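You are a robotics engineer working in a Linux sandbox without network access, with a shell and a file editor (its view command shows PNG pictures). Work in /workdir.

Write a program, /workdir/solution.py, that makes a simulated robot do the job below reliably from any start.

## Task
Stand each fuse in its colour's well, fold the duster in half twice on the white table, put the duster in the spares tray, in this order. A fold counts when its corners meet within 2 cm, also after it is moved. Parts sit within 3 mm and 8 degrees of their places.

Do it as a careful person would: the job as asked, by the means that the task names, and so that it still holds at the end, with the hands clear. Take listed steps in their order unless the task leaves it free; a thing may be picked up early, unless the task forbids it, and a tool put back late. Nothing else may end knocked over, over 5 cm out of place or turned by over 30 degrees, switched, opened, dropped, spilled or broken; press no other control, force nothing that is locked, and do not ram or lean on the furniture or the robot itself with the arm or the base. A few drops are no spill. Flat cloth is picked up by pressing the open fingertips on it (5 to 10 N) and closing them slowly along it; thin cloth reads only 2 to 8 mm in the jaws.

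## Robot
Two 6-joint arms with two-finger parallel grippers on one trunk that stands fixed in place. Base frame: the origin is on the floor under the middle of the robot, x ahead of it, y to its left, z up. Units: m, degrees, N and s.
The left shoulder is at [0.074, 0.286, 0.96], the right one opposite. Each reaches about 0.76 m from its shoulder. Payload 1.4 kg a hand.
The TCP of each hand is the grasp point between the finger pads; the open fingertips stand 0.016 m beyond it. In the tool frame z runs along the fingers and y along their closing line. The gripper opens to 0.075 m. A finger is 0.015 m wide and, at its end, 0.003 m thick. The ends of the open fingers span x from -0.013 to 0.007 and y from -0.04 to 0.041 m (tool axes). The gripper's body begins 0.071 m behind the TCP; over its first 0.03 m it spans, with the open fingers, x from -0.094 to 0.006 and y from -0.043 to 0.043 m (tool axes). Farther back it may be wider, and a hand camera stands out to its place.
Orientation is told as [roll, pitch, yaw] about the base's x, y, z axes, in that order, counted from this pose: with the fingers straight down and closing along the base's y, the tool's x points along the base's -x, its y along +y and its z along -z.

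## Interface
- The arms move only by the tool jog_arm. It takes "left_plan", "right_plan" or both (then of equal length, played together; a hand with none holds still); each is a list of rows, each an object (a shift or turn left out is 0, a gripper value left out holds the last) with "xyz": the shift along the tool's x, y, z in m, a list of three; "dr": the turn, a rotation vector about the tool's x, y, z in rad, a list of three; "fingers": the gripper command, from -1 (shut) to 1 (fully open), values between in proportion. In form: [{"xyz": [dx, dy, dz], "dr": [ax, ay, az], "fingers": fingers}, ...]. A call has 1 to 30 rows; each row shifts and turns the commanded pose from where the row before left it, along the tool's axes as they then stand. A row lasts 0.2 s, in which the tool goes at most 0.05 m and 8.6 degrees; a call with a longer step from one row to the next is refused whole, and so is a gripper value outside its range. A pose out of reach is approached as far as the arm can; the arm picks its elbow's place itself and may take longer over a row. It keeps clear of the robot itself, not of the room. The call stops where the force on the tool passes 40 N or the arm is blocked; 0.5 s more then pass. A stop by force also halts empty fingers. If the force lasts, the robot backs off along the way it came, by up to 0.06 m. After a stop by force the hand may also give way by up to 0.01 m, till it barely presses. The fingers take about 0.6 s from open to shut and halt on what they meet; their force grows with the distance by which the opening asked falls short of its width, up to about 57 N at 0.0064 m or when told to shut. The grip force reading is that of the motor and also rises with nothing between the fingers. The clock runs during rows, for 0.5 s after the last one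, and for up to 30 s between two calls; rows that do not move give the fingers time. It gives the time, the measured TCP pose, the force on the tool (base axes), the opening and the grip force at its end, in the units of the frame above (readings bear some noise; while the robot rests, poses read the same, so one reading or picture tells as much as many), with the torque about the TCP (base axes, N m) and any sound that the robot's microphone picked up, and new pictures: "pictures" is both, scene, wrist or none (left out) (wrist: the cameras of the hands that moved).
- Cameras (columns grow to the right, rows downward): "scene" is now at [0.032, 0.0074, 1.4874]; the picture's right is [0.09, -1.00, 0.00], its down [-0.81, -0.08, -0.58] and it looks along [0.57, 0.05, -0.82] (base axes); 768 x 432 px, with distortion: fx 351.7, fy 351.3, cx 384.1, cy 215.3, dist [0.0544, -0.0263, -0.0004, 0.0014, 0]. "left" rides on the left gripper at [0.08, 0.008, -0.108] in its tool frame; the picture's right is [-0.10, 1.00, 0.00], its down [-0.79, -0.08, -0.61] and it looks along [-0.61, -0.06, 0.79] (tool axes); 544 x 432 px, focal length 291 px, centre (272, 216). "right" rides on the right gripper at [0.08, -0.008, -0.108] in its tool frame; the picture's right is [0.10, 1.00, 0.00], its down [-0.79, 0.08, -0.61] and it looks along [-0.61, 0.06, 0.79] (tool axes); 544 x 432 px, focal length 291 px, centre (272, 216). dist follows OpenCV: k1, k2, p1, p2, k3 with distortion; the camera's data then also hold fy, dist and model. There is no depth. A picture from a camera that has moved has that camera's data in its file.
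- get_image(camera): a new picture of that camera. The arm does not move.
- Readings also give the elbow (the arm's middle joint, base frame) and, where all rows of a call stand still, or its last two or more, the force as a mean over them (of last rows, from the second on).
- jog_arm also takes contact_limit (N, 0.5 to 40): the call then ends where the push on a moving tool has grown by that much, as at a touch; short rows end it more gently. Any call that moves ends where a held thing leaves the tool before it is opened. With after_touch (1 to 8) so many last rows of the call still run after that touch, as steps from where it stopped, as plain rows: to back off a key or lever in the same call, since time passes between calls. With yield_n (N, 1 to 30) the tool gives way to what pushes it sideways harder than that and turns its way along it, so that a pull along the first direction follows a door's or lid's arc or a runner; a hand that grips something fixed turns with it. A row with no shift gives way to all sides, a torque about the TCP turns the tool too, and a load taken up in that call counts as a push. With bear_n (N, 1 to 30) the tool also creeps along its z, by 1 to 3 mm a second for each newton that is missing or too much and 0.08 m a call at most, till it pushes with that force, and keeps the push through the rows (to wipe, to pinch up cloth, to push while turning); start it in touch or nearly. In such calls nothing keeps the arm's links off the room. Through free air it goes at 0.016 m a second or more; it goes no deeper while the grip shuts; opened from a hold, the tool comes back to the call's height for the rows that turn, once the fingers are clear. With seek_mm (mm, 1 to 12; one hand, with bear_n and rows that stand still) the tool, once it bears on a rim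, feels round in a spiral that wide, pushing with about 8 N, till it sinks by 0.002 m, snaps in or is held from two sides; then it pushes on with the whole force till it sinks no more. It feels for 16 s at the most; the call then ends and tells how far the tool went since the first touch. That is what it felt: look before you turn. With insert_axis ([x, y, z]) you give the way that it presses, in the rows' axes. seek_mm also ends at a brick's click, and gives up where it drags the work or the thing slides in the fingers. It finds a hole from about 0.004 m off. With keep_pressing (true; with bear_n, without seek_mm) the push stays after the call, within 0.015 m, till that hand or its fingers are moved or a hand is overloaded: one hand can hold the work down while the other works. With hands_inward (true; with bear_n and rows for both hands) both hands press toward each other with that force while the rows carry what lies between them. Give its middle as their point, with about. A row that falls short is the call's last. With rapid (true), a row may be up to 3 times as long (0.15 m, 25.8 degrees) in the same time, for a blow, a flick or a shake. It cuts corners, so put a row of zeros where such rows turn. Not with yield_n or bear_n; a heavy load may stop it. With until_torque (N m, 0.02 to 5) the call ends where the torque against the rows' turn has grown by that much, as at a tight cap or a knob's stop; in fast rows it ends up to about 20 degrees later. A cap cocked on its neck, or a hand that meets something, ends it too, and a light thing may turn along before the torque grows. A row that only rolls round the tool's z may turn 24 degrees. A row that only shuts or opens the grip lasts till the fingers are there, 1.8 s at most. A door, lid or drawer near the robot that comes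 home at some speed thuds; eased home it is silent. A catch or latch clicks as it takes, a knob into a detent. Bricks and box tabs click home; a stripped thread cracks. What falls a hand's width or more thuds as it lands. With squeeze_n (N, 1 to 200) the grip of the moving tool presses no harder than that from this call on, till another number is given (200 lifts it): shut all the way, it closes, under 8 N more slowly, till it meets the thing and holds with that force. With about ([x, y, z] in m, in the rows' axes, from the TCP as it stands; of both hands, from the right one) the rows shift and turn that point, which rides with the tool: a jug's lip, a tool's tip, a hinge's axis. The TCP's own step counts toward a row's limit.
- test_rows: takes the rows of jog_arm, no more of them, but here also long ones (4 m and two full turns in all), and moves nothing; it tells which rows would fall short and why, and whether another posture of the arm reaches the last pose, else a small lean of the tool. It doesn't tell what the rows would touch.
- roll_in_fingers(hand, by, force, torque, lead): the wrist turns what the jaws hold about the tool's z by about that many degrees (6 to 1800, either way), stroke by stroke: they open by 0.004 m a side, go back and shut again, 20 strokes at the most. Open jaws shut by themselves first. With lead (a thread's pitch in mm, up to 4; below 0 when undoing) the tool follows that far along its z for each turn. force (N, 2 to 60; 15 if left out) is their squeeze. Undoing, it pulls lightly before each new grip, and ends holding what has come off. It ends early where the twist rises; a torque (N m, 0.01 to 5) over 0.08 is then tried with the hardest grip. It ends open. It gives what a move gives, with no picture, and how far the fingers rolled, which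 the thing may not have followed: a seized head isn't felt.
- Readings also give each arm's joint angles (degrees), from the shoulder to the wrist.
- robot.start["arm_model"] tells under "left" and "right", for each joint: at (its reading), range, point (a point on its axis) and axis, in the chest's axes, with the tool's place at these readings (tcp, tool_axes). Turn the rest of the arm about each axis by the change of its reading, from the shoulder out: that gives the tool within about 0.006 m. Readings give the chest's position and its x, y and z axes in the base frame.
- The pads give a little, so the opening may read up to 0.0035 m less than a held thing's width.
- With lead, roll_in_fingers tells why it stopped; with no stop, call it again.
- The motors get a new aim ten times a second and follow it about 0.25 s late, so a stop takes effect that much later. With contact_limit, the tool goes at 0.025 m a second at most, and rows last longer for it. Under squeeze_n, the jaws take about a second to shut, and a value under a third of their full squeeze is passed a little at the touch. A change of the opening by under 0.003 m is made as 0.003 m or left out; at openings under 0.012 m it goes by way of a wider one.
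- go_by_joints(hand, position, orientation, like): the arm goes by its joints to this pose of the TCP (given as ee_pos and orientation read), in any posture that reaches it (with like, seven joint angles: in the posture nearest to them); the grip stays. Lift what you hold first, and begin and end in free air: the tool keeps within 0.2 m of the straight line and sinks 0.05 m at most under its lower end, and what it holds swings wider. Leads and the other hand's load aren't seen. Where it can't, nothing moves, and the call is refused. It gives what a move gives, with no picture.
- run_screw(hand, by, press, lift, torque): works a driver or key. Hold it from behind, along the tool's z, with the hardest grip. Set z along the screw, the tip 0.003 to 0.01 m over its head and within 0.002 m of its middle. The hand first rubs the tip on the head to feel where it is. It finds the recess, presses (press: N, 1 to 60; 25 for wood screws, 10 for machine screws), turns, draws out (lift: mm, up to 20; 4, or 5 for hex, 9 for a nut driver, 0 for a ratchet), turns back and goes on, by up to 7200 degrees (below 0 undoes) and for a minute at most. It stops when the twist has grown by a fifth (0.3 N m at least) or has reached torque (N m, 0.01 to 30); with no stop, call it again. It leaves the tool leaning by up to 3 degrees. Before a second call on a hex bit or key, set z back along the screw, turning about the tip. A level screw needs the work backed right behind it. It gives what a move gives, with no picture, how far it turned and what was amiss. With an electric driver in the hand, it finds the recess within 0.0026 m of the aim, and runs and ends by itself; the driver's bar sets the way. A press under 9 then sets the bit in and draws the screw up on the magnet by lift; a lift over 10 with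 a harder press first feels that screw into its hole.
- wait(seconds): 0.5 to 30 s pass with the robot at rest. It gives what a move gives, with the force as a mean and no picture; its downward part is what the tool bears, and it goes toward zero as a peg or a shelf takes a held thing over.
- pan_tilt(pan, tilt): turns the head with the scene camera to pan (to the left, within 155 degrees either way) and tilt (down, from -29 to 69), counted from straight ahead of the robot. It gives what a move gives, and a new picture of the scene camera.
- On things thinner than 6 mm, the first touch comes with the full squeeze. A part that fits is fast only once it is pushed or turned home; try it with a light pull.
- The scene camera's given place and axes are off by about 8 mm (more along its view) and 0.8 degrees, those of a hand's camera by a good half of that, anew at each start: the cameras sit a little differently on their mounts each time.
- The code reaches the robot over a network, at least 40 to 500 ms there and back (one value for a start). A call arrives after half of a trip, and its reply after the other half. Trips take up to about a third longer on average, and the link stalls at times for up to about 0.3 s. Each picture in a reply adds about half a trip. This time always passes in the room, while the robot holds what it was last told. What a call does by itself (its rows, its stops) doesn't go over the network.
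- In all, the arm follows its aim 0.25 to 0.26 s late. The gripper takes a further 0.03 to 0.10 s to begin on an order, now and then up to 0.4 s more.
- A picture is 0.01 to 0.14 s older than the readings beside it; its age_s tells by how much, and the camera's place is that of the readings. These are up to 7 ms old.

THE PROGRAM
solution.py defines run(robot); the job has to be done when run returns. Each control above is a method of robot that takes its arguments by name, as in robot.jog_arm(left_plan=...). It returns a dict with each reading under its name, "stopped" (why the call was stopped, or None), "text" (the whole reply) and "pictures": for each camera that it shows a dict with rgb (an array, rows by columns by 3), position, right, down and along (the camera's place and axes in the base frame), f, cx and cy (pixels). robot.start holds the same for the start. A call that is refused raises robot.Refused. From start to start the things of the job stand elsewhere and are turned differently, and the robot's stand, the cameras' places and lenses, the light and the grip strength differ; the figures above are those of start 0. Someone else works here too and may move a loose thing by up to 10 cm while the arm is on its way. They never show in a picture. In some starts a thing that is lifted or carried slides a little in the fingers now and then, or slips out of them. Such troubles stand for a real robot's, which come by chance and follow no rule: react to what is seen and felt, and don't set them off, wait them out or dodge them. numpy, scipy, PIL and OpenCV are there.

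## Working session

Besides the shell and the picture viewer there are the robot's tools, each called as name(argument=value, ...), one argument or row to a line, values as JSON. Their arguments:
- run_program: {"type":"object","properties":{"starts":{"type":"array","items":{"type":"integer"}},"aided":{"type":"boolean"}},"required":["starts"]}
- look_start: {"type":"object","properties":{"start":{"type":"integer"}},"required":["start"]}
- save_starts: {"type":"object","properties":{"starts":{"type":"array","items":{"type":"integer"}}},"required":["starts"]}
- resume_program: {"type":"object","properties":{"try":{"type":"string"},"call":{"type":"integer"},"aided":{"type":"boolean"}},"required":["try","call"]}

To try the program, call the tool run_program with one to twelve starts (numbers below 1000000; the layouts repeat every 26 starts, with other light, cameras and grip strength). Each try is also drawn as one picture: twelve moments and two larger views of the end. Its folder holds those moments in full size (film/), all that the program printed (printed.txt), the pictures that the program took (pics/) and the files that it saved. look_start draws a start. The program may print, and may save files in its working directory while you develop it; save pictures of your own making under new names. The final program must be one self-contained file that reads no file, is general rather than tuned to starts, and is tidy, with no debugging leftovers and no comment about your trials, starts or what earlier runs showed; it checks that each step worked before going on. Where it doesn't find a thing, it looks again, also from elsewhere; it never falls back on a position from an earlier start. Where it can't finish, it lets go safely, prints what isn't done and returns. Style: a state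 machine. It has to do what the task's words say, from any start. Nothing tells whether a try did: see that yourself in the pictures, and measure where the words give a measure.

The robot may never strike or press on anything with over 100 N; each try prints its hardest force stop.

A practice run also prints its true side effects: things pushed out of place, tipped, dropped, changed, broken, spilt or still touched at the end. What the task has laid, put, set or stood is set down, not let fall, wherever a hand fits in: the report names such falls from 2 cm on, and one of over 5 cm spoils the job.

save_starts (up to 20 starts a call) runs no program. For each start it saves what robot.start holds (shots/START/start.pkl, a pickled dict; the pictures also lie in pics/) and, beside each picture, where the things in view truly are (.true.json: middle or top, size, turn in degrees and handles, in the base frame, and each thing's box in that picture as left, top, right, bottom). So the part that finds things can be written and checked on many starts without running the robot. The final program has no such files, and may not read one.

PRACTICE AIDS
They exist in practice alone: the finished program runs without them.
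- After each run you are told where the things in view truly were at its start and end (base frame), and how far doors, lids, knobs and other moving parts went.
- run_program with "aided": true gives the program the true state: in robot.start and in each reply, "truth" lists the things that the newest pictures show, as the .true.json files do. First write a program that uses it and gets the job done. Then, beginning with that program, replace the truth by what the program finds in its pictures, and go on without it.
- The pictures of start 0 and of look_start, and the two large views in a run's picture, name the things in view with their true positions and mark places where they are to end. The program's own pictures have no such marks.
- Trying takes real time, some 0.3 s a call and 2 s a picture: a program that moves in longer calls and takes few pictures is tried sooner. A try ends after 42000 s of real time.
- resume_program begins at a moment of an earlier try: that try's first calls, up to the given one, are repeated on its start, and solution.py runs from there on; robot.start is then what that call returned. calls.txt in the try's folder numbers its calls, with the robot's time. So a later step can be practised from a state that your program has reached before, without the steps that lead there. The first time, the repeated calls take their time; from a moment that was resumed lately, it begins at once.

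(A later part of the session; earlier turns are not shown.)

run_program(
  starts=[2,5,10,23],
  aided=true,
)

```text
start 2: the program ran to its end; ended at 244 s after 141 calls; force stops 0; side effects: none; picture: runs/013_start2/film.png
truly, at the start (base frame, m): green spare fuse middle [0.388, -0.235, 0.769], turned -63.0 degrees; red spare fuse middle [0.471, -0.045, 0.769], turned -35.0 degrees; blue spare fuse middle [0.535, -0.426, 0.769], turned -95.0 degrees; yellow spare fuse middle [0.379, -0.176, 0.769], turned -88.0 degrees; white spare fuse middle [0.423, -0.347, 0.769], turned -59.0 degrees; duster middle [0.492, 0.272, 0.762], its own corners [[0.421, 0.349, 0.741], [0.42, 0.219, 0.768], [0.487, 0.169, 0.741], [0.581, 0.404, 0.741]], 29% lying open; white table top [0.579, 0.076, 0.74], turned -75.0 degrees; spares tray top [0.653, -0.215, 0.744], turned -75.0 degrees; spares tray middle [0.623, -0.223, 0.755], turned -75.0 degrees
truly, at the end (base frame, m): green spare fuse middle [0.474, -0.157, 0.773], turned -63.0 degrees; red spare fuse middle [0.487, -0.206, 0.773], turned -35.0 degrees; blue spare fuse middle [0.5, -0.256, 0.773], turned -94.0 degrees; yellow spare fuse middle [0.514, -0.306, 0.773], turned -89.0 degrees; white spare fuse middle [0.527, -0.354, 0.773], turned -59.0 degrees; duster middle [0.492, 0.272, 0.762], its own corners [[0.421, 0.349, 0.741], [0.42, 0.219, 0.768], [0.487, 0.169, 0.741], [0.581, 0.404, 0.741]], 29% lying open; white table top [0.579, 0.076, 0.74], turned -75.0 degrees; spares tray top [0.653, -0.215, 0.744], turned -75.0 degrees; spares tray middle [0.623, -0.223, 0.755], turned -75.0 degrees
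Not done: fold the duster twice; put the duster in the tray

start 5: the program ran to its end; ended at 400 s after 231 calls; force stops 0; side effects: none; picture: runs/013_start5/film.png
truly, at the start (base frame, m): green spare fuse middle [0.278, -0.343, 0.769], turned -86.0 degrees; red spare fuse middle [0.401, -0.155, 0.769], turned -119.0 degrees; blue spare fuse middle [0.302, -0.462, 0.769], turned -82.0 degrees; yellow spare fuse middle [0.286, -0.249, 0.769], turned -69.0 degrees; white spare fuse middle [0.277, -0.414, 0.769], turned -82.0 degrees; duster middle [0.454, 0.16, 0.762], its own corners [[0.396, 0.248, 0.741], [0.374, 0.119, 0.768], [0.433, 0.059, 0.741], [0.563, 0.277, 0.741]], 29% lying open; white table top [0.508, -0.048, 0.74], turned -84.0 degrees; spares tray top [0.534, -0.346, 0.744], turned -84.0 degrees; spares tray middle [0.503, -0.35, 0.755], turned -84.0 degrees
truly, at the end (base frame, m): green spare fuse middle [0.366, -0.261, 0.773], turned -116.0 degrees; red spare fuse middle [0.388, -0.298, 0.773], turned -60.0 degrees; blue spare fuse middle [0.302, -0.503, 0.751], turned 55.0 degrees; yellow spare fuse middle [0.382, -0.413, 0.773], turned -79.0 degrees; white spare fuse middle [0.388, -0.465, 0.773], turned -121.0 degrees; duster middle [0.454, 0.16, 0.762], its own corners [[0.396, 0.248, 0.741], [0.374, 0.119, 0.768], [0.433, 0.059, 0.741], [0.563, 0.277, 0.741]], 29% lying open; white table top [0.508, -0.048, 0.74], turned -84.0 degrees; spares tray top [0.534, -0.346, 0.744], turned -84.0 degrees; spares tray middle [0.504, -0.35, 0.755], turned -84.0 degrees
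Stopped: could not find all the fuses
Not done: stand the fuses in their wells; fold the duster twice; put the duster in the tray

start 10: the program ran to its end; ended at 248 s after 142 calls; force stops 0; side effects: none; picture: runs/013_start10/film.png
truly, at the start (base frame, m): green spare fuse middle [0.333, -0.297, 0.769], turned -60.0 degrees; red spare fuse middle [0.296, -0.118, 0.769], turned -77.0 degrees; blue spare fuse middle [0.362, -0.415, 0.769], turned -109.0 degrees; yellow spare fuse middle [0.31, -0.249, 0.769], turned -71.0 degrees; white spare fuse middle [0.34, -0.364, 0.769], turned -54.0 degrees; duster middle [0.413, 0.233, 0.762], its own corners [[0.342, 0.309, 0.741], [0.342, 0.179, 0.768], [0.41, 0.129, 0.741], [0.502, 0.366, 0.741]], 29% lying open; white table top [0.501, 0.037, 0.74], turned -75.0 degrees; spares tray top [0.577, -0.254, 0.744], turned -75.0 degrees; spares tray middle [0.547, -0.262, 0.755], turned -75.0 degrees
truly, at the end (base frame, m): green spare fuse middle [0.397, -0.196, 0.773], turned -30.0 degrees; red spare fuse middle [0.411, -0.245, 0.773], turned -77.0 degrees; blue spare fuse middle [0.424, -0.295, 0.773], turned -79.0 degrees; yellow spare fuse middle [0.438, -0.344, 0.773], turned -70.0 degrees; white spare fuse middle [0.452, -0.394, 0.773], turned -53.0 degrees; duster middle [0.413, 0.233, 0.762], its own corners [[0.342, 0.309, 0.741], [0.342, 0.179, 0.768], [0.41, 0.129, 0.741], [0.502, 0.366, 0.741]], 29% lying open; white table top [0.501, 0.037, 0.74], turned -75.0 degrees; spares tray top [0.577, -0.254, 0.744], turned -75.0 degrees; spares tray middle [0.547, -0.262, 0.755], turned -75.0 degrees
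Not done: fold the duster twice; put the duster in the tray

start 23: the program ran to its end; ended at 272 s after 143 calls; force stops 0; side effects: none; picture: runs/013_start23/film.png
truly, at the start (base frame, m): green spare fuse middle [0.413, -0.256, 0.769], turned -87.0 degrees; red spare fuse middle [0.463, -0.034, 0.769], turned -60.0 degrees; blue spare fuse middle [0.441, -0.379, 0.769], turned -74.0 degrees; yellow spare fuse middle [0.423, -0.125, 0.769], turned -63.0 degrees; white spare fuse middle [0.44, -0.297, 0.769], turned -100.0 degrees; duster middle [0.571, 0.246, 0.762], its own corners [[0.508, 0.33, 0.741], [0.493, 0.201, 0.768], [0.555, 0.144, 0.741], [0.674, 0.368, 0.741]], 29% lying open; white table top [0.636, 0.041, 0.74], turned -81.0 degrees; spares tray top [0.677, -0.256, 0.744], turned -81.0 degrees; spares tray middle [0.647, -0.26, 0.755], turned -81.0 degrees
truly, at the end (base frame, m): green spare fuse middle [0.506, -0.178, 0.773], turned -88.0 degrees; red spare fuse middle [0.514, -0.229, 0.773], turned -60.0 degrees; blue spare fuse middle [0.522, -0.279, 0.773], turned -69.0 degrees; yellow spare fuse middle [0.529, -0.33, 0.773], turned -63.0 degrees; white spare fuse middle [0.537, -0.38, 0.773], turned -69.0 degrees; duster middle [0.571, 0.246, 0.762], its own corners [[0.508, 0.33, 0.741], [0.493, 0.201, 0.768], [0.555, 0.144, 0.741], [0.674, 0.368, 0.741]], 29% lying open; white table top [0.636, 0.041, 0.74], turned -81.0 degrees; spares tray top [0.678, -0.256, 0.744], turned -81.0 degrees; spares tray middle [0.647, -0.26, 0.755], turned -81.0 degrees
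Not done: fold the duster twice; put the duster in the tray
```

```bash
cd /workdir && ls && ls runs | tail -20 && wc -l src/* dev/*
```

```text
dev
pics
runs
shots
solution.py
src
start0
010_start0
010_start1
010_start13
010_start4
011_start0
011_start1
011_start13
011_start4
012_start10
012_start13
012_start2
012_start20
012_start23
012_start3
012_start5
012_start7
013_start10
013_start2
013_start23
013_start5
   233 src/a_geom.py
   297 src/b_vision.py
   246 src/c_rig.py
   314 src/e_job.py
     2 src/f_cloth_job.py
     5 src/z_main.py
    36 dev/base0.py
    20 dev/build.py
    83 dev/cal1.py
    38 dev/cal2.py
    26 dev/cal3.py
    59 dev/cal4.py
    11 dev/calls.py
    16 dev/e1.py
     7 dev/e2.py
    15 dev/e3.py
    20 dev/e4.py
    22 dev/e5.py
   128 dev/lib.py
    56 dev/mock.py
    20 dev/mos.py
    29 dev/off.py
    23 dev/t1.py
    10 dev/t2.py
    31 dev/t3.py
     9 dev/t4.py
    20 dev/t5.py
     5 dev/t6.py
    27 dev/t7.py
     7 dev/t8.py
    57 dev/wrap.py
  1872 total
```

```bash
cd /workdir && cat src/a_geom.py src/b_vision.py
```

```text
"""Stand the fuses in their wells, fold the duster twice and lay it in the spares tray.

The job is a state machine (class Job, at the end). Both arms and all three cameras are first
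calibrated against the coloured rings of the wells, so that everything afterwards is measured
and commanded in one frame, which is the base frame as far as it can be told.
"""
import collections
import copy
import itertools

import cv2
import numpy as np
from scipy import ndimage
from scipy.spatial.transform import Rotation

HANDS = ('left', 'right')
COLOURS = ('green', 'red', 'blue', 'yellow', 'white')
UP = np.array([0.0, 0.0, 1.0])

# The robot (m).
ARM_BASE = {'left': np.array([0.06, 0.3, 0.96]), 'right': np.array([0.06, -0.3, 0.96])}
SHOULDER_OFFSET, UPPER_ARM, FOREARM, WRIST_LINK = 0.02, 0.264, 0.2523, 0.0735
ELBOW_STRAIGHT = 13.76                        # the elbow's reading when the arm is straight
WRIST_IN_TOOL = np.array([-0.044, 0.0, -0.167])
CAMERA_IN_TOOL = np.array([0.08, 0.0, -0.108])
FINGER_END = 0.016                            # from the TCP to the fingertips
OPEN_APEXES = np.array([[0.0046, -0.0398, 0.0158], [0.0046, 0.0398, 0.0158]])  # as the camera sees
FULL_OPENING = 0.075
STAND_FRONT, STAND_TOP = 0.175, 0.92          # the plate that carries the arms

# The things (m).
FUSE_LENGTH, FUSE_CAP, FUSE_BEVEL = 0.058, 0.014, 0.0003
FUSE_RADIUS, FUSE_BODY, FUSE_DOT = 0.011, 0.0108, 0.005     # radii of caps, body and coloured dot
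RING_RADIUS, WELL_RADIUS, WELL_PITCH = 0.0211, 0.012, 0.051
WELL_TOP, WELL_FLOOR = 0.0222, 0.004          # over the table
TRAY_FRONT, TRAY_BACK, TRAY_HALF_WIDTH, TRAY_HEIGHT = -0.033, 0.287, 0.128, 0.03  # from the wells
TRAY_BAY = 0.158                              # from the wells to the middle of the duster's bay


class Trouble(Exception):
    """A step that cannot be finished."""


# ---------------------------------------------------------------------------------- geometry

def unit(v):
    v = np.asarray(v, float)
    return v / max(np.linalg.norm(v), 1e-12)


def flat(v):
    return np.asarray(v, float) * [1, 1, 0]


def gap(a, b):
    """The level distance between two points."""
    return float(np.linalg.norm(flat(a) - flat(b)))


def at_level(p, z):
    return np.array([p[0], p[1], z])


def toward(degrees):
    return np.array([np.cos(np.radians(degrees)), np.sin(np.radians(degrees)), 0.0])


def heading(v):
    return float(np.degrees(np.arctan2(v[1], v[0])))


def wrapped(degrees, period=360):
    return (degrees + period / 2) % period - period / 2


def turn(vector):
    return Rotation.from_rotvec(vector).as_matrix()


def turn_between(start, end):
    """The rotation vector, in base axes, that takes one set of axes to another."""
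    return Rotation.from_matrix(end @ start.T).as_rotvec()


def axes_of(roll, pitch, yaw):
    return Rotation.from_euler('xyz', [roll, pitch, yaw], degrees=True).as_matrix() * [-1, 1, -1]


def tool(yaw, lean=0.0, bearing=None):
    """Tool axes, fingers down and turned by yaw, then leaned to point toward the bearing."""
    bearing = yaw if bearing is None else bearing
    return turn(-np.radians(lean) * toward(bearing + 90)) @ axes_of(0, 0, yaw)


def posture(hand, position, axes):
    """Joint angles (degrees), joint axes and points on them for a TCP pose."""
    wrist = position + axes @ WRIST_IN_TOOL
    out = unit(flat(wrist - ARM_BASE[hand]))
    side = np.cross(UP, out)
    link = unit(axes[:, 2] - side * (axes[:, 2] @ side))
    shoulder = ARM_BASE[hand] + SHOULDER_OFFSET * out
    knuckle = wrist - WRIST_LINK * link
    span = knuckle - shoulder
    cosine = (span @ span - UPPER_ARM ** 2 - FOREARM ** 2) / (2 * UPPER_ARM * FOREARM)
    bend = np.arccos(np.clip(cosine, -1, 1))
    lift = np.arctan2(span @ out, span[2]) - np.arctan2(FOREARM * np.sin(bend),
                                                       UPPER_ARM + FOREARM * np.cos(bend))
    elbow = shoulder + UPPER_ARM * (np.sin(lift) * out + np.cos(lift) * UP)
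    pitch = np.arctan2(link @ out, link[2]) % (2 * np.pi) - lift - bend
    across = np.cross(side, link)
    roll = np.arctan2(np.cross(across, axes[:, 0]) @ axes[:, 2], across @ axes[:, 0])
    angles = np.degrees([np.arctan2(out[1], out[0]), lift, bend, pitch,
                         np.arcsin(axes[:, 2] @ side), roll])
    angles[2:4] += [ELBOW_STRAIGHT, -ELBOW_STRAIGHT]
    return (angles, np.array([UP, side, side, side, -across, axes[:, 2]]),
            np.array([ARM_BASE[hand], shoulder, elbow, knuckle, wrist, wrist]))


def reachable(hand, position, axes, elbow=38):
    """Whether the arm takes this pose with its joints off their ends, and clear of its stand."""
    q = posture(hand, position, axes)[0]
    if not (q[1] < 110 and elbow < q[2] < 166 and abs(q[3]) < 83 and abs(q[4]) < 75
            and abs(q[5]) < 112):
        return False
    body = [CAMERA_IN_TOOL] + [[x, y, -0.085] for x in (-0.075, -0.01) for y in (-0.04, 0.04)]
    points = position + np.array(body) @ axes.T
    return bool(np.all((points[:, 0] > STAND_FRONT + 0.03) | (points[:, 2] > STAND_TOP + 0.03)))


def least_lean(hand, position, yaw, bearing=None, first=0, last=80):
    """The most upright tool axes with which the hand gets there, or None."""
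    for lean in range(first, last + 1, 2):
        if reachable(hand, position, tool(yaw, lean, bearing)):
            return tool(yaw, lean, bearing)
    return None


class View:
    """A picture with its camera's pose and lens."""

    def __init__(self, picture):
        self.rgb, self.edges = picture['rgb'], None
        self.position = np.array(picture['position'], float)
        u, _, vt = np.linalg.svd(np.array([picture[k] for k in ('right', 'down', 'along')]).T)
        self.axes = u @ vt
        self.focal = np.array([picture['f'], picture.get('fy', picture['f'])])
        self.centre = np.array([picture['cx'], picture['cy']]) - 0.5
        self.dist = np.array(picture.get('dist', np.zeros(5)), float)

    def moved(self, shift, rotation, pivot=None):
        pivot = self.position if pivot is None else pivot
        other, matrix = copy.copy(self), turn(rotation)
        other.position = pivot + shift + matrix @ (self.position - pivot)
        other.axes = matrix @ self.axes
        return other

    def distorted(self, n):
        k1, k2, p1, p2, k3 = self.dist
        x, y = n[..., 0], n[..., 1]
        r2 = np.minimum(x * x + y * y, 2.0)
        gain = 1 + r2 * (k1 + r2 * (k2 + r2 * k3))
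        return np.stack([x * gain + 2 * p1 * x * y + p2 * (r2 + 2 * x * x),
                         y * gain + 2 * p2 * x * y + p1 * (r2 + 2 * y * y)], -1)

    def project(self, points):
        local = (np.asarray(points) - self.position) @ self.axes
        n = local[..., :2] / np.maximum(local[..., 2:], 1e-3)
        return (self.distorted(n) if self.dist.any() else n) * self.focal + self.centre

    def rays(self, pixels):
        n = seen = (np.asarray(pixels, float) - self.centre) / self.focal
        for _ in range(5 if self.dist.any() else 0):
            n = n + seen - self.distorted(n)
        return np.concatenate([n, np.ones_like(n[..., :1])], -1) @ self.axes.T

    def on_level(self, pixels, z):
        rays = self.rays(pixels)
        return self.position + rays * (z - self.position[2]) / np.minimum(rays[..., 2:], -1e-3)

    def shows(self, points, margin=0):
        pixels, size = self.project(points), np.array(self.rgb.shape[1::-1])
        return np.all((pixels >= margin) & (pixels <= size - 1 - margin), -1)

    def sample(self, points, image=None):
        """The picture's values (or those of an image of its size) at some points in space."""
        pixels = self.project(points).astype(np.float32)
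        grid = pixels.reshape(1, -1, 2) if pixels.ndim < 3 else pixels
        values = cv2.remap(self.rgb if image is None else image, grid, None, cv2.INTER_LINEAR,
                           borderMode=cv2.BORDER_REPLICATE)
        return values.reshape(pixels.shape[:-1] + values.shape[2:])


class Plan:
    """A level grid of points, onto which pictures are laid to be seen from straight above."""

    def __init__(self, middle, half, cell):
        self.cell, self.origin = cell, np.asarray(middle, float) - [half, half, 0]
        steps = np.arange(int(round(2 * half / cell)) + 1)
        self.points = self.point(np.stack(np.meshgrid(steps, steps), -1))

    def point(self, cells):
        cells = np.asarray(cells, float)
        return self.origin + self.cell * np.concatenate([cells, 0 * cells[..., :1]], -1)

    def cells(self, points):
        return (np.asarray(points) - self.origin)[..., :2] / self.cell


class Tray:
    """The spares tray, placed by its middle well; its depth runs away from the wells."""

    def __init__(self, origin, yaw, order):
        self.origin, self.yaw, self.order = np.asarray(origin, float), float(yaw), list(order)
        self.table = self.origin[2] - WELL_TOP

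    def point(self, depth, left, height=0.0):
        return (self.origin + depth * toward(self.yaw) + left * toward(self.yaw + 90)
                + (height - WELL_TOP) * UP)

    def local(self, points):
        offset = np.asarray(points) - self.origin
        return offset @ toward(self.yaw), offset @ toward(self.yaw + 90)

    def well(self, colour):
        return self.point(0, WELL_PITCH * (2 - self.order.index(colour)), WELL_TOP)

    def clearance(self, points):
        """How far points lie outside the tray's outline (below zero: inside)."""
        depth, left = self.local(points)
        return np.maximum(np.maximum(TRAY_FRONT - depth, depth - TRAY_BACK),
                          np.abs(left) - TRAY_HALF_WIDTH)


# --------------------------------------------------------------------------- colours and edges

def colour_masks(rgb):
    """For each colour of the rings and fuses, and the duster's orange: where a picture has it."""
    hsv = cv2.cvtColor(np.float32(rgb).reshape(1, -1, 3), cv2.COLOR_RGB2HSV).reshape(np.shape(rgb))
    hue, saturation, value = hsv[..., 0], hsv[..., 1], hsv[..., 2]
    vivid = (saturation > 0.3) & (value > 45)
    return {'white': (saturation < 0.25) & (value > 105),
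            'red': vivid & ((hue < 11) | (hue > 320)),
            'orange': vivid & (hue >= 11) & (hue < 37),
            'yellow': vivid & (hue >= 37) & (hue < 75),
            'green': vivid & (hue >= 90) & (hue < 180),
            'blue': vivid & (saturation > 0.42) & (hue >= 200) & (hue < 260)}


def colour_name(samples):
    """The name of the colour that most of some pixels have, if it is a ring's or fuse's."""
    masks = colour_masks(samples)
    return next((colour for colour in COLOURS if masks[colour].mean() > 0.5), None)


def edge_field(image, soft=0.025):
    """Edges as complex numbers: the length (up to 1) tells how plain, half the angle the normal."""
    logs = cv2.GaussianBlur(np.log(image.astype(np.float32) + 20), (0, 0), 0.7)
    slope = (cv2.Scharr(logs, -1, 1, 0) + 1j * cv2.Scharr(logs, -1, 0, 1)) / 32
    field = (slope ** 2).mean(2)
    return np.dstack([field.real, field.imag]) / (np.abs(field) + soft ** 2)[..., None]


def edge_support(view, points, tangents):
    """For each point of a model's outline, how well the picture has an edge along it (-1 to 1)."""
    if view.edges is None:
        view.edges = edge_field(view.rgb)
    run = view.project(points + 1e-3 * tangents) - view.project(points)
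    angle = 2 * np.arctan2(run[..., 1], run[..., 0])
    seen = view.sample(points, view.edges)
    return -(seen[..., 0] * np.cos(angle) + seen[..., 1] * np.sin(angle)) * view.shows(points)


def fit_outline(view, outline, spread, reaches=(6, 3, 2)):
    """Draw a model's outline (points, tangents and weights) onto the nearest edges in a picture.

    Gives the model's parameters, which start from zero and are held to it by their spread."""
    x, image = np.zeros(len(spread)), view.rgb.astype(np.float32)
    for reach in reaches:
        points, tangents, weights = outline(x)
        pixels = view.project(points)
        normals = (view.project(points + 1e-3 * tangents) - pixels)[:, ::-1] * [1, -1]
        normals /= np.linalg.norm(normals, axis=1, keepdims=True) + 1e-9
        steps = np.arange(-reach - 1, reach + 1.01, 0.25)
        grid = (pixels[:, None] + steps[:, None] * normals[:, None]).astype(np.float32)
        profiles = cv2.remap(image, grid, None, cv2.INTER_CUBIC, borderMode=cv2.BORDER_REPLICATE)
        slopes = np.linalg.norm(profiles[:, 8:] - profiles[:, :-8], axis=2)
        best = (slopes * (1 - 0.5 * (steps[4:-4] / reach) ** 2)).argmax(1)
        targets = pixels + steps[4:-4][best, None] * normals
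        trust = weights * view.shows(points, 3) * np.minimum(slopes.max(1) / 50, 1)

        def misfit(x):
            offsets = ((view.project(outline(x)[0]) - targets) * normals).sum(1)
            return np.concatenate([trust * offsets, x / spread])
        x = robust_fit(misfit, x, spread, scale=reach / 4, rounds=4)
    return x


def robust_fit(misfit, x, spread, scale, rounds):
    """Least squares that heeds large misfits less; the last len(x) misfits are plain priors."""
    for _ in range(rounds):
        now = misfit(x)
        slopes = np.array([misfit(x + step) - now for step in np.diag(spread) * 1e-3]).T * 1e3
        weights = (1 + (now / scale) ** 2) ** -0.5
        weights[-len(x):] = 1
        x = x - spread * np.linalg.lstsq(slopes * weights[:, None], now * weights, rcond=None)[0]
    return x


def circle(radius, count=36):
    """Points round a level circle about the origin, and their tangents."""
    angles = np.linspace(0, 2 * np.pi, count, False)
    spokes = np.stack([np.cos(angles), np.sin(angles), 0 * angles], 1)
    return radius * spokes, np.cross(UP, spokes)


# -------------------------------------------------------------------------------------- the tray

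def find_rings(view, tray=None):
    """The empty wells' rings that are wholly in view: {colour: pixels of the outer edge}.

    A rough place of the tray tells how large they have to look."""
    zoom = 3
    value = cv2.resize(view.rgb.max(2), None, fx=zoom, fy=zoom, interpolation=cv2.INTER_CUBIC)
    found = {}
    for level in (125, 150, 105, 175, 85):
        outlines, tree = cv2.findContours((value > level).astype(np.uint8), cv2.RETR_CCOMP,
                                          cv2.CHAIN_APPROX_NONE)
        for hole, (_, _, _, parent) in zip(outlines, tree[0] if outlines else ()):
            if parent < 0 or len(hole) < 25:
                continue
            rim = outlines[parent]
            if not 0.12 < cv2.contourArea(hole) / cv2.contourArea(rim) < 0.48:
                continue
            (middle, size, _), hole_middle = cv2.fitEllipse(rim), cv2.fitEllipse(hole)[0]
            roundness = np.pi * size[0] * size[1] / 4 / cv2.contourArea(rim)
            if (abs(roundness - 1) > 0.008 + 0.8 / size[0]
                    or np.hypot(*np.subtract(middle, hole_middle)) > 0.12 * size[0]):
                continue
            rim = (rim[np.linspace(0, len(rim), 20, False).astype(int), 0] - 1) / zoom
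            width = tray and np.ptp(view.on_level(rim, tray.origin[2]), axis=0)[:2]
            if tray and np.abs(width / (2 * RING_RADIUS) - 1).max() > 0.4:
                continue
            band = np.round(rim + 0.22 * (rim.mean(0) - rim)).astype(int)
            colour = colour_name(view.rgb[band[:, 1], band[:, 0]])
            if colour and value[int(middle[1]), int(middle[0])] < 75:
                found.setdefault(colour, rim)
    return found


def tray_from_rings(view, rings):
    """A first placing of the tray from a view of three or more of its rings, or None."""
    rays = {c: view.on_level(rim.mean(0), view.position[2] - 1) - view.position
            for c, rim in rings.items()}
    order = sorted(rays, key=lambda c: -rays[c][1])
    if len(order) < 3:
        return None
    row = np.array([rays[c] for c in order])
    steps = np.linalg.norm(np.diff(row, axis=0), axis=1)
    places = np.cumsum([0, *np.round(steps / steps.min())])
    step, first = np.polyfit(places, row, 1)
    if places[-1] > 4 or np.abs(first + places[:, None] * step - row).max() > 0.15 * steps.min():
        return None
    middle = (first + step * places[-1] / 2) * WELL_PITCH / np.linalg.norm(step)
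    return Tray(view.position + middle, heading(step) + 90, order)


def ring_misfit(view, rings, tray):
    """How far, in pixels, the edges seen lie from the rings of this tray."""
    misfit = [np.zeros(0)]
    for colour, rim in rings.items():
        well = tray.well(colour)
        radii = np.linalg.norm(view.on_level(rim, well[2]) - well, axis=1)
        misfit.append((radii - RING_RADIUS) * view.focal[0] / np.linalg.norm(well - view.position))
    return np.concatenate(misfit)


def locate_tray(view, tray):
    """The tray as it lies now, near its last place, from what is seen of its rings; or None."""
    plan = Plan(tray.origin, 0.26, 0.002)
    masks, seen = colour_masks(view.sample(plan.points)), view.shows(plan.points)
    radii = np.hypot(*np.mgrid[-14:15, -14:15]) * plan.cell
    band = (radii > WELL_RADIUS) & (radii < RING_RADIUS)
    beyond = (radii > RING_RADIUS + 0.001) & (radii < RING_RADIUS + 0.005)
    kernel = np.float32(band / band.sum() - 1.3 * beyond / beyond.sum())
    rings = {c: np.maximum(cv2.filter2D(np.float32(masks[c] & seen), -1, kernel), 0)
             for c in tray.order}
    best, found = 0.8, None
    for change in sorted(range(-30, 31, 2), key=abs):
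        turned, score = Tray(tray.origin, tray.yaw + change, tray.order), 0
        for colour, ring in rings.items():
            dx, dy = (turned.well(colour) - tray.origin)[:2] / plan.cell
            score = score + cv2.warpAffine(ring, np.array([[1, 0, -dx], [0, 1, -dy]]), ring.shape)
        if score.max() > best + 0.01:
            best, row_column = score.max(), np.unravel_index(score.argmax(), score.shape)
            found = Tray(plan.point(row_column[::-1]), turned.yaw, tray.order)
    if found is None:
        return None
    spokes, tangents = circle(RING_RADIUS)
    tangents = np.tile(tangents, (len(tray.order), 1))
    plain = np.concatenate([colour_masks(view.sample(found.well(c) + 0.8 * spokes))[c]
                            & ~colour_masks(view.sample(found.well(c) + 1.2 * spokes))[c]
                            for c in tray.order])

    def placed(x):
        return Tray(found.origin + [x[0], x[1], 0], found.yaw + x[2], tray.order)

    def outline(x):
        return np.concatenate([placed(x).well(c) + spokes for c in tray.order]), tangents, plain
    return placed(fit_outline(view, outline, np.array([0.005, 0.005, 2.0]), (4, 2)))


def fingertip_pixels(rgb, expected):
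    """The pixels of the two dark fingertips against a light ground, or None."""
    value, zoom, tips = rgb.max(2).astype(np.float32), 4, []
    for left, top in np.round(expected).astype(int) - 30:
        patch = cv2.resize(value[top:top + 75, left:left + 60], None, fx=zoom, fy=zoom,
                           interpolation=cv2.INTER_CUBIC)
        dark, light = np.percentile(patch, [3, 70])
        labels = ndimage.label(patch < (dark + light) / 2)[0]
        if light < 1.5 * dark or not labels[-1].any():
            return None
        rows, columns = np.nonzero(labels == np.bincount(labels[-1][labels[-1] > 0]).argmax())
        end = columns[rows < rows.min() + 2 * zoom]
        if rows.min() == 0 or np.ptp(end) > 12 * zoom:
            return None
        tips.append([left + (end.mean() - 1.5) / zoom, top + (rows.min() - 2) / zoom])
    return np.array(tips)


# ------------------------------------------------------------------------------------- the fuses

class Fuse:
    """A fuse's colour and pose; its axis points to the upper end."""

    def __init__(self, colour, middle, axis=UP, hidden_below=0.0):
        self.colour, self.middle, self.axis = colour, np.asarray(middle, float), unit(axis)
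        self.hidden_below = hidden_below
        self.top = self.middle + FUSE_LENGTH / 2 * self.axis
        self.foot = self.middle - FUSE_LENGTH / 2 * self.axis

    def spokes(self, view, angles):
        """Unit vectors across the axis, counted from the side that faces the camera."""
        sight = view.position - self.middle
        facing = unit(sight - self.axis * (sight @ self.axis))
        return np.outer(np.cos(angles), facing) + np.outer(np.sin(angles), np.cross(self.axis, facing))

    def outline(self, view):
        """Points, tangents and weights of the edges that the camera should see."""
        sight = view.position - self.middle
        across = np.linalg.norm(np.cross(sight, self.axis))
        limb = np.arccos(min(FUSE_RADIUS / max(across, 1e-6), 1))
        end, rim = FUSE_LENGTH / 2, FUSE_LENGTH / 2 - FUSE_CAP
        front, whole = np.linspace(-limb, limb, 13)[1:-1], np.linspace(0, 2 * np.pi, 20, False)
        face = min(abs(unit(sight) @ self.axis) * 2, 1)
        flank = min(across / np.linalg.norm(sight) * 2.5, 1)
        near = np.sign(sight @ self.axis)
        parts = []
        for along, radius, angles, weight in (
                (near * (end - FUSE_BEVEL), FUSE_RADIUS - FUSE_BEVEL, whole, face),
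                (near * end, FUSE_DOT, whole[::2], face), (near * rim, FUSE_RADIUS, front, flank),
                (-near * rim, FUSE_BODY, front, flank),
                (-near * (end - FUSE_BEVEL), FUSE_RADIUS - FUSE_BEVEL, front, 0.5 * flank)):
            spokes = self.spokes(view, angles)
            parts.append((self.middle + along * self.axis + radius * spokes,
                          np.cross(self.axis, spokes), np.full(len(angles), weight)))
        line = self.middle + np.outer(np.linspace(-0.9 * end, 0.9 * end, 12), self.axis)
        for spoke in self.spokes(view, [-limb, limb]):
            parts.append((line + FUSE_BODY * spoke, np.tile(self.axis, (12, 1)), np.full(12, flank)))
        points, tangents, weights = (np.concatenate(part) for part in zip(*parts))
        return points, tangents, weights * (points[:, 2] > self.hidden_below)

    def support(self, view):
        """How well the picture bears this fuse out (0 to 1), in its edges and its colour."""
        points, tangents, weights = self.outline(view)
        along = np.linspace(-0.7, 0.7, 5)[:, None, None] * (FUSE_LENGTH / 2 - FUSE_CAP) * self.axis
        body = self.middle + along + FUSE_RADIUS * self.spokes(view, [-0.5, 0, 0.5])
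        share = colour_masks(view.sample(body[body[..., 2] > self.hidden_below]))[self.colour].mean()
        sight = unit(view.position - self.middle)
        if abs(sight @ self.axis) > 0.7:
            dot = self.top + circle(0.5 * FUSE_DOT, 6)[0]
            share = max(share, colour_masks(view.sample(dot))[self.colour].mean() - 0.2)
        return (edge_support(view, points, tangents) @ weights / weights.sum()) * min(1, share / 0.6)

    def fitted(self, view, shifts, turns=(), reaches=(6, 3, 2)):
        """This fuse, fitted to a picture; it may shift and turn by about the vectors given."""
        def placed(x):
            return Fuse(self.colour, self.middle + x[:len(shifts)] @ np.array(shifts),
                        turn(x[len(shifts):] @ np.reshape(turns, (-1, 3))) @ self.axis,
                        self.hidden_below)
        return placed(fit_outline(view, lambda x: placed(x).outline(view),
                                  np.ones(len(shifts) + len(turns)), reaches))


def standing_fuses(view, middle, half):
    """The upright fuses whose tops lie round about middle, the plainest first: (support, fuse)."""
    plan = Plan(middle, half, 0.001)
    field = edge_field(view.sample(plan.points)) * view.shows(plan.points)[..., None]
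    reach = np.arange(-14, 15)
    offsets = reach[None] + 1j * reach[:, None]
    score = 0
    for radius, weight in ((FUSE_RADIUS, 0.65), (FUSE_DOT, 0.35)):
        band = np.exp(-0.5 * (np.abs(offsets) - radius / plan.cell) ** 2 / 0.7 ** 2)
        kernel = weight * band / band.sum() * np.exp(2j * np.angle(offsets))
        score = score + sum(cv2.filter2D(field[..., k], -1, part.astype(np.float32))
                            for k, part in enumerate((kernel.real, kernel.imag)))
    peaks = np.argwhere((score == ndimage.maximum_filter(score, 15)) & (score > 0.28))
    found = []
    for row, column in sorted(peaks, key=lambda peak: -score[tuple(peak)])[:25]:
        top = plan.point([column, row])
        colour = colour_name(view.sample(top + circle(0.5 * FUSE_DOT, 8)[0]))
        cap = np.median(view.sample(top + circle(0.72 * FUSE_RADIUS, 12)[0]), 0)
        if colour and np.ptp(cap) < 0.3 * cap.max() and cap.max() > 70:
            fuse = Fuse(colour, top - FUSE_LENGTH / 2 * UP)
            fuse = fuse.fitted(view, 0.002 * np.eye(3)[:2], reaches=(2,))
            found.append((min(fuse.support(view), 1.3 * score[row, column]), fuse))
    return sorted(found, key=lambda f: -f[0])


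def held_fuse(view, expected, axes):
    """The fuse in the fingers of a tool with these axes; it may have slid or swung in them."""
    guesses = [Fuse(expected.colour, expected.middle + sunk * expected.axis + aside * axes[:, 0],
                    turn(swing * axes[:, 1]) @ expected.axis)
               for sunk in np.arange(-0.027, 0.007, 0.003) for aside in np.arange(-0.008, 0.009, 0.002)
               for swing in np.arange(-0.24, 0.25, 0.08)]
    guesses = [expected] + sorted(guesses, key=lambda fuse: -fuse.support(view))[:3]
    fits = [fuse.fitted(view, (axes * [0.002, 0.001, 0.002]).T, (axes * [0.01, 0.04, 0]).T[:2], (4, 2))
            for fuse in guesses]
    return max(fits, key=lambda fuse: fuse.support(view) + 0.03 * (fuse is fits[0]))
```

```bash
cd /workdir && cat src/c_rig.py
```

```text
# ------------------------------------------------------------------------------------ the robot

class ArmModel:
    """Where a hand and its camera truly are, given what the motors read.

    The errors are the six joints' offsets, and the camera's shift and turn on its mount."""
    SPREAD = np.array([0.012] * 3 + [0.03, 0.03, 0.035] + [0.004] * 3 + [0.006] * 3)
    SAG = np.array([0, 0.018, 0.022, 0.03, 0, 0])     # rad per kg m of load on a joint

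    def __init__(self, hand, errors=np.zeros(12)):
        self.hand, self.errors = hand, errors

    def levers(self, position, axes):
        """What each joint's turn does to the tool, and how far each joint sags."""
        _, joints, points = posture(self.hand, position, axes)
        masses = ((0.9, points[2], 2), (0.7, points[3], 3), (0.9, points[4] + 0.06 * axes[:, 2], 6))
        load = sum(mass * (np.cross(place - points, -UP) * joints).sum(1) * (np.arange(6) < after)
                   for mass, place, after in masses)
        return np.cross(joints, position - points), joints, self.SAG * load

    def correction(self, levers):
        shifts, turns, sag = levers
        return (self.errors[:6] + sag) @ shifts, (self.errors[:6] + sag) @ turns

    def true_pose(self, position, axes):
        shift, rotation = self.correction(self.levers(position, axes))
        return position + shift, turn(rotation) @ axes

    def reading_for(self, position, axes):
        reading = position, axes
        for _ in range(2):
            shift, rotation = self.correction(self.levers(*reading))
            reading = position - shift, turn(-rotation) @ axes
        return reading

    def mounted(self, view, axes):
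        return view.moved(axes @ self.errors[6:9], axes @ self.errors[9:])

    def true_view(self, view, position, axes, levers=None):
        levers = self.levers(position, axes) if levers is None else levers
        return self.mounted(view, axes).moved(*self.correction(levers), position)


def calibrate(shots, tips, scene, tray):
    """Fit both arms' errors, the scene camera's and the tray's place to views of the rings.

    shots: (hand, view, TCP as read, axes as read, rings); tips: for each hand, one of its shots
    with the pixels of its open fingertips; scene: (view, rings). Gives the arms' models, the
    scene camera's errors, the tray, and the misfit that is left in the worst view, in pixels."""
    spread = np.concatenate([ArmModel.SPREAD, ArmModel.SPREAD, [0.008] * 3, [0.012] * 3,
                             [0.1, 0.1, 0.1, 10]])
    levers = [ArmModel(hand).levers(position, axes) for hand, _, position, axes, _ in shots]

    def unpack(x):
        return ({'left': ArmModel('left', x[:12]), 'right': ArmModel('right', x[12:24])}, x[24:30],
                Tray(tray.origin + x[30:33], tray.yaw + x[33], tray.order))

    def misfits(x):
        models, head, placed = unpack(x)
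        parts = [ring_misfit(models[hand].true_view(view, position, axes, lever), rings, placed)
                 for (hand, view, position, axes, rings), lever in zip(shots, levers)]
        parts.append(ring_misfit(scene[0].moved(head[:3], head[3:]), scene[1], placed))
        for hand, (view, position, axes, pixels) in tips.items():
            seen = models[hand].mounted(view, axes).project(position + OPEN_APEXES @ axes.T)
            parts.append(3 * (seen - pixels).ravel())
        return parts

    x = np.zeros(len(spread))
    for scale, rounds in ((100, 3), (8, 2), (1.5, 4)):
        x = robust_fit(lambda x: np.concatenate([*misfits(x), x / spread]), x, spread, scale, rounds)
    return *unpack(x), max(np.abs(part).mean() for part in misfits(x)[:len(shots)])


class Rig:
    """The robot, moved and read in the calibrated frame.

    Friction holds each joint back from its command by up to its play. The rig keeps count of this
    slack and takes it up wherever a joint has to turn round."""
    PLAY = np.radians([0.2, 0.75, 0.58, 0.6, 0.35, 0.35])

    def __init__(self, robot):
        self.robot, self.reply = robot, robot.start
        self.models = {hand: ArmModel(hand) for hand in HANDS}
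        self.head_errors = np.zeros(6)
        self.aim = {hand: (self.reading(hand), np.zeros(6)) for hand in HANDS}

    def reading(self, hand):
        return np.array(self.reply[hand + '_ee_pos']), axes_of(*self.reply[hand + '_orientation'])

    def pose(self, hand):
        return self.models[hand].true_pose(*self.reading(hand))

    def opening(self, hand):
        return self.reply[hand + '_grip_width']

    def picture(self, camera):
        """A new picture, with the camera's place as the robot tells it."""
        reply = self.robot.get_image(camera=camera)
        self.reply = {**self.reply, **reply}
        return View(reply['pictures'][camera])

    def look(self, camera):
        view = self.picture(camera)
        if camera == 'scene':
            return view.moved(self.head_errors[:3], self.head_errors[3:])
        return self.models[camera].true_view(view, *self.reading(camera))

    def jog(self, plans, **options):
        """Play rows; tells whether all of them ran."""
        for first in range(0, len(next(iter(plans.values()))), 30):
            rows = {hand + '_plan': plan[first:first + 30] for hand, plan in plans.items()}
            self.reply = self.robot.jog_arm(**rows, **options)
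            cut = bool(self.reply['stopped']) or 'out of reach' in self.reply['text']
            if cut or 'bear_n' in options:
                self.aim.update({hand: (self.reading(hand), np.zeros(6)) for hand in plans})
            if cut:
                return False
        return True

    def rows(self, hand, poses):
        """The rows that lead a hand through poses (as read), from the first of them on."""
        angles = np.radians([posture(hand, *pose)[0] for pose in poses])
        aim, slack = self.aim[hand]
        slack = np.clip(slack + np.radians(posture(hand, *aim)[0]) - angles[0], -self.PLAY, self.PLAY)
        rows, sent = [], None
        for pose, change in zip(poses, np.diff(angles, axis=0, prepend=angles[:1])):
            slack = np.clip(slack + np.clip(8 * change, -self.PLAY, self.PLAY), -self.PLAY, self.PLAY)
            command = jointed(hand, *pose, slack)
            if sent:
                rows.append({'xyz': ((command[0] - sent[0]) @ sent[1]).tolist(),
                             'dr': (turn_between(sent[1], command[1]) @ sent[1]).tolist()})
            sent = command
        self.aim[hand] = poses[-1], slack
        return rows

    def move(self, routes, step=0.034, opening=None, onward=False, **options):
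        """Lead hands through poses, leg by leg together; tells whether they got through.

        A move starts from where a hand is, which takes out what it missed by; or, onward, from
        where it was last sent, which keeps the pull or push that it has."""
        paths = {hand: [self.aim[hand][0] if onward else self.reading(hand)] for hand in routes}
        for leg in zip(*routes.values()):
            ways = {}
            for hand, pose in zip(routes, leg):
                start, goal = paths[hand][-1], self.models[hand].reading_for(*pose)
                ways[hand] = start, goal[0] - start[0], turn_between(start[1], goal[1])
            count = 1 + int(max(max(np.linalg.norm(shift) / step, np.linalg.norm(rotation) / 0.11)
                                for _, shift, rotation in ways.values()))
            for hand, (start, shift, rotation) in ways.items():
                paths[hand] += [(start[0] + share * shift, turn(share * rotation) @ start[1])
                                for share in np.arange(1, count + 1) / count]
        plans = {hand: self.rows(hand, path) for hand, path in paths.items()}
        if opening is not None:
            for plan in plans.values():
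                plan[0]['fingers'] = fingers(opening)
        return self.jog(plans, **options)

    def shift(self, hand, by, **options):
        position, axes = self.pose(hand)
        return self.move({hand: [(position + by, axes)]}, **options)

    def arrive(self, goals, within=0.002, passes=3):
        """Lower hands onto poses; tells whether they are now that near.

        Every joint comes from the side that it would go on from, so that a hand stays true
        further down. A hand that misses comes again, with the miss taken off."""
        for _ in range(passes):
            routes = {}
            for hand, goal in goals.items():
                shifts, turns, _ = self.models[hand].levers(*goal)
                rates = np.linalg.solve(np.hstack([shifts, turns]).T, [*-UP, 0, 0, 0])
                routes[hand] = [jointed(hand, *goal, np.where(rates < -0.1, 2, -2) * self.PLAY), goal]
            if not self.move(routes, step=0.006):
                return False
            misses = {hand: self.pose(hand)[0] - goal[0] for hand, goal in goals.items()}
            note('   arrive', {hand: 1e3 * miss for hand, miss in misses.items()},
                 [np.degrees(turn_between(self.pose(h)[1], goals[h][1])).round(1) for h in goals])
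            goals = {hand: goal for hand, goal in goals.items()
                     if np.linalg.norm(misses[hand] * [1, 1, 0.4]) > within
                     or np.linalg.norm(turn_between(self.pose(hand)[1], goal[1])) > 0.02}
            if not goals:
                return True
        return False

    def route(self, hand, position, axes, level):
        """Poses that lead up to a level, across, and down to a pose, all within reach."""
        start, first = self.pose(hand)
        rotation = turn_between(first, axes)
        count = 1 + int(max(gap(start, position) / 0.06, np.linalg.norm(rotation) / 0.3))
        way = []
        for share in np.linspace(0, 1, count + 1):
            point = start + share * (position - start)
            way.append(within_reach(hand, at_level(point, max(point[2], level)),
                                    turn(share * rotation) @ first))
        if start[2] > level - 0.01:
            way.pop(0)
        if position[2] >= level:
            way.pop()
        return way + [(position, axes)]

    def travel(self, goals, level, **options):
        """Take hands to poses through free air, no lower on the way than a level."""
        routes = {hand: self.route(hand, *goal, level) for hand, goal in goals.items()}
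        legs = max(len(route) for route in routes.values())
        return self.move({hand: route + route[-1:] * (legs - len(route))
                          for hand, route in routes.items()}, **options)

    def grip(self, hands, opening, **options):
        self.jog({hand: [{'fingers': fingers(opening)}] for hand in hands}, **options)


def jointed(hand, position, axes, changes):
    """A pose after small changes (rad) of the joints."""
    _, joints, points = posture(hand, position, axes)
    return position + changes @ np.cross(joints, position - points), turn(changes @ joints) @ axes


def fingers(opening):
    return float(np.clip(2 * opening / FULL_OPENING - 1, -1, 1))


def within_reach(hand, position, axes):
    """This pose, or else the nearest one within reach that is leaned outward or lies higher."""
    side = np.cross(unit(flat(position - ARM_BASE[hand])), UP)
    options = sorted(itertools.product(range(0, 61, 4), (0, 0.02, 0.04, 0.06, 0.08)),
                     key=lambda option: option[0] + 300 * option[1])
    for lean, rise in options:
        pose = position + rise * UP, turn(np.radians(lean) * side) @ axes
        if reachable(hand, *pose, elbow=30):
            return pose
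    return position, axes


def viewpoint(hand, target, axes, distance, lowest, slant=17):
    """A pose, near these axes, whose camera sees a target at a slant (degrees) to the fingers."""
    sight = CAMERA_IN_TOOL + distance * toward(90 + slant)[[0, 2, 1]]
    side = np.cross(unit(flat(target - ARM_BASE[hand])), UP)
    for lean in sorted(range(-12, 70, 3), key=abs):
        leaned = turn(np.radians(lean) * side) @ axes
        position = target - leaned @ sight
        position[2] = max(position[2], lowest)
        if reachable(hand, position, leaned):
            return position, leaned
    return None
```

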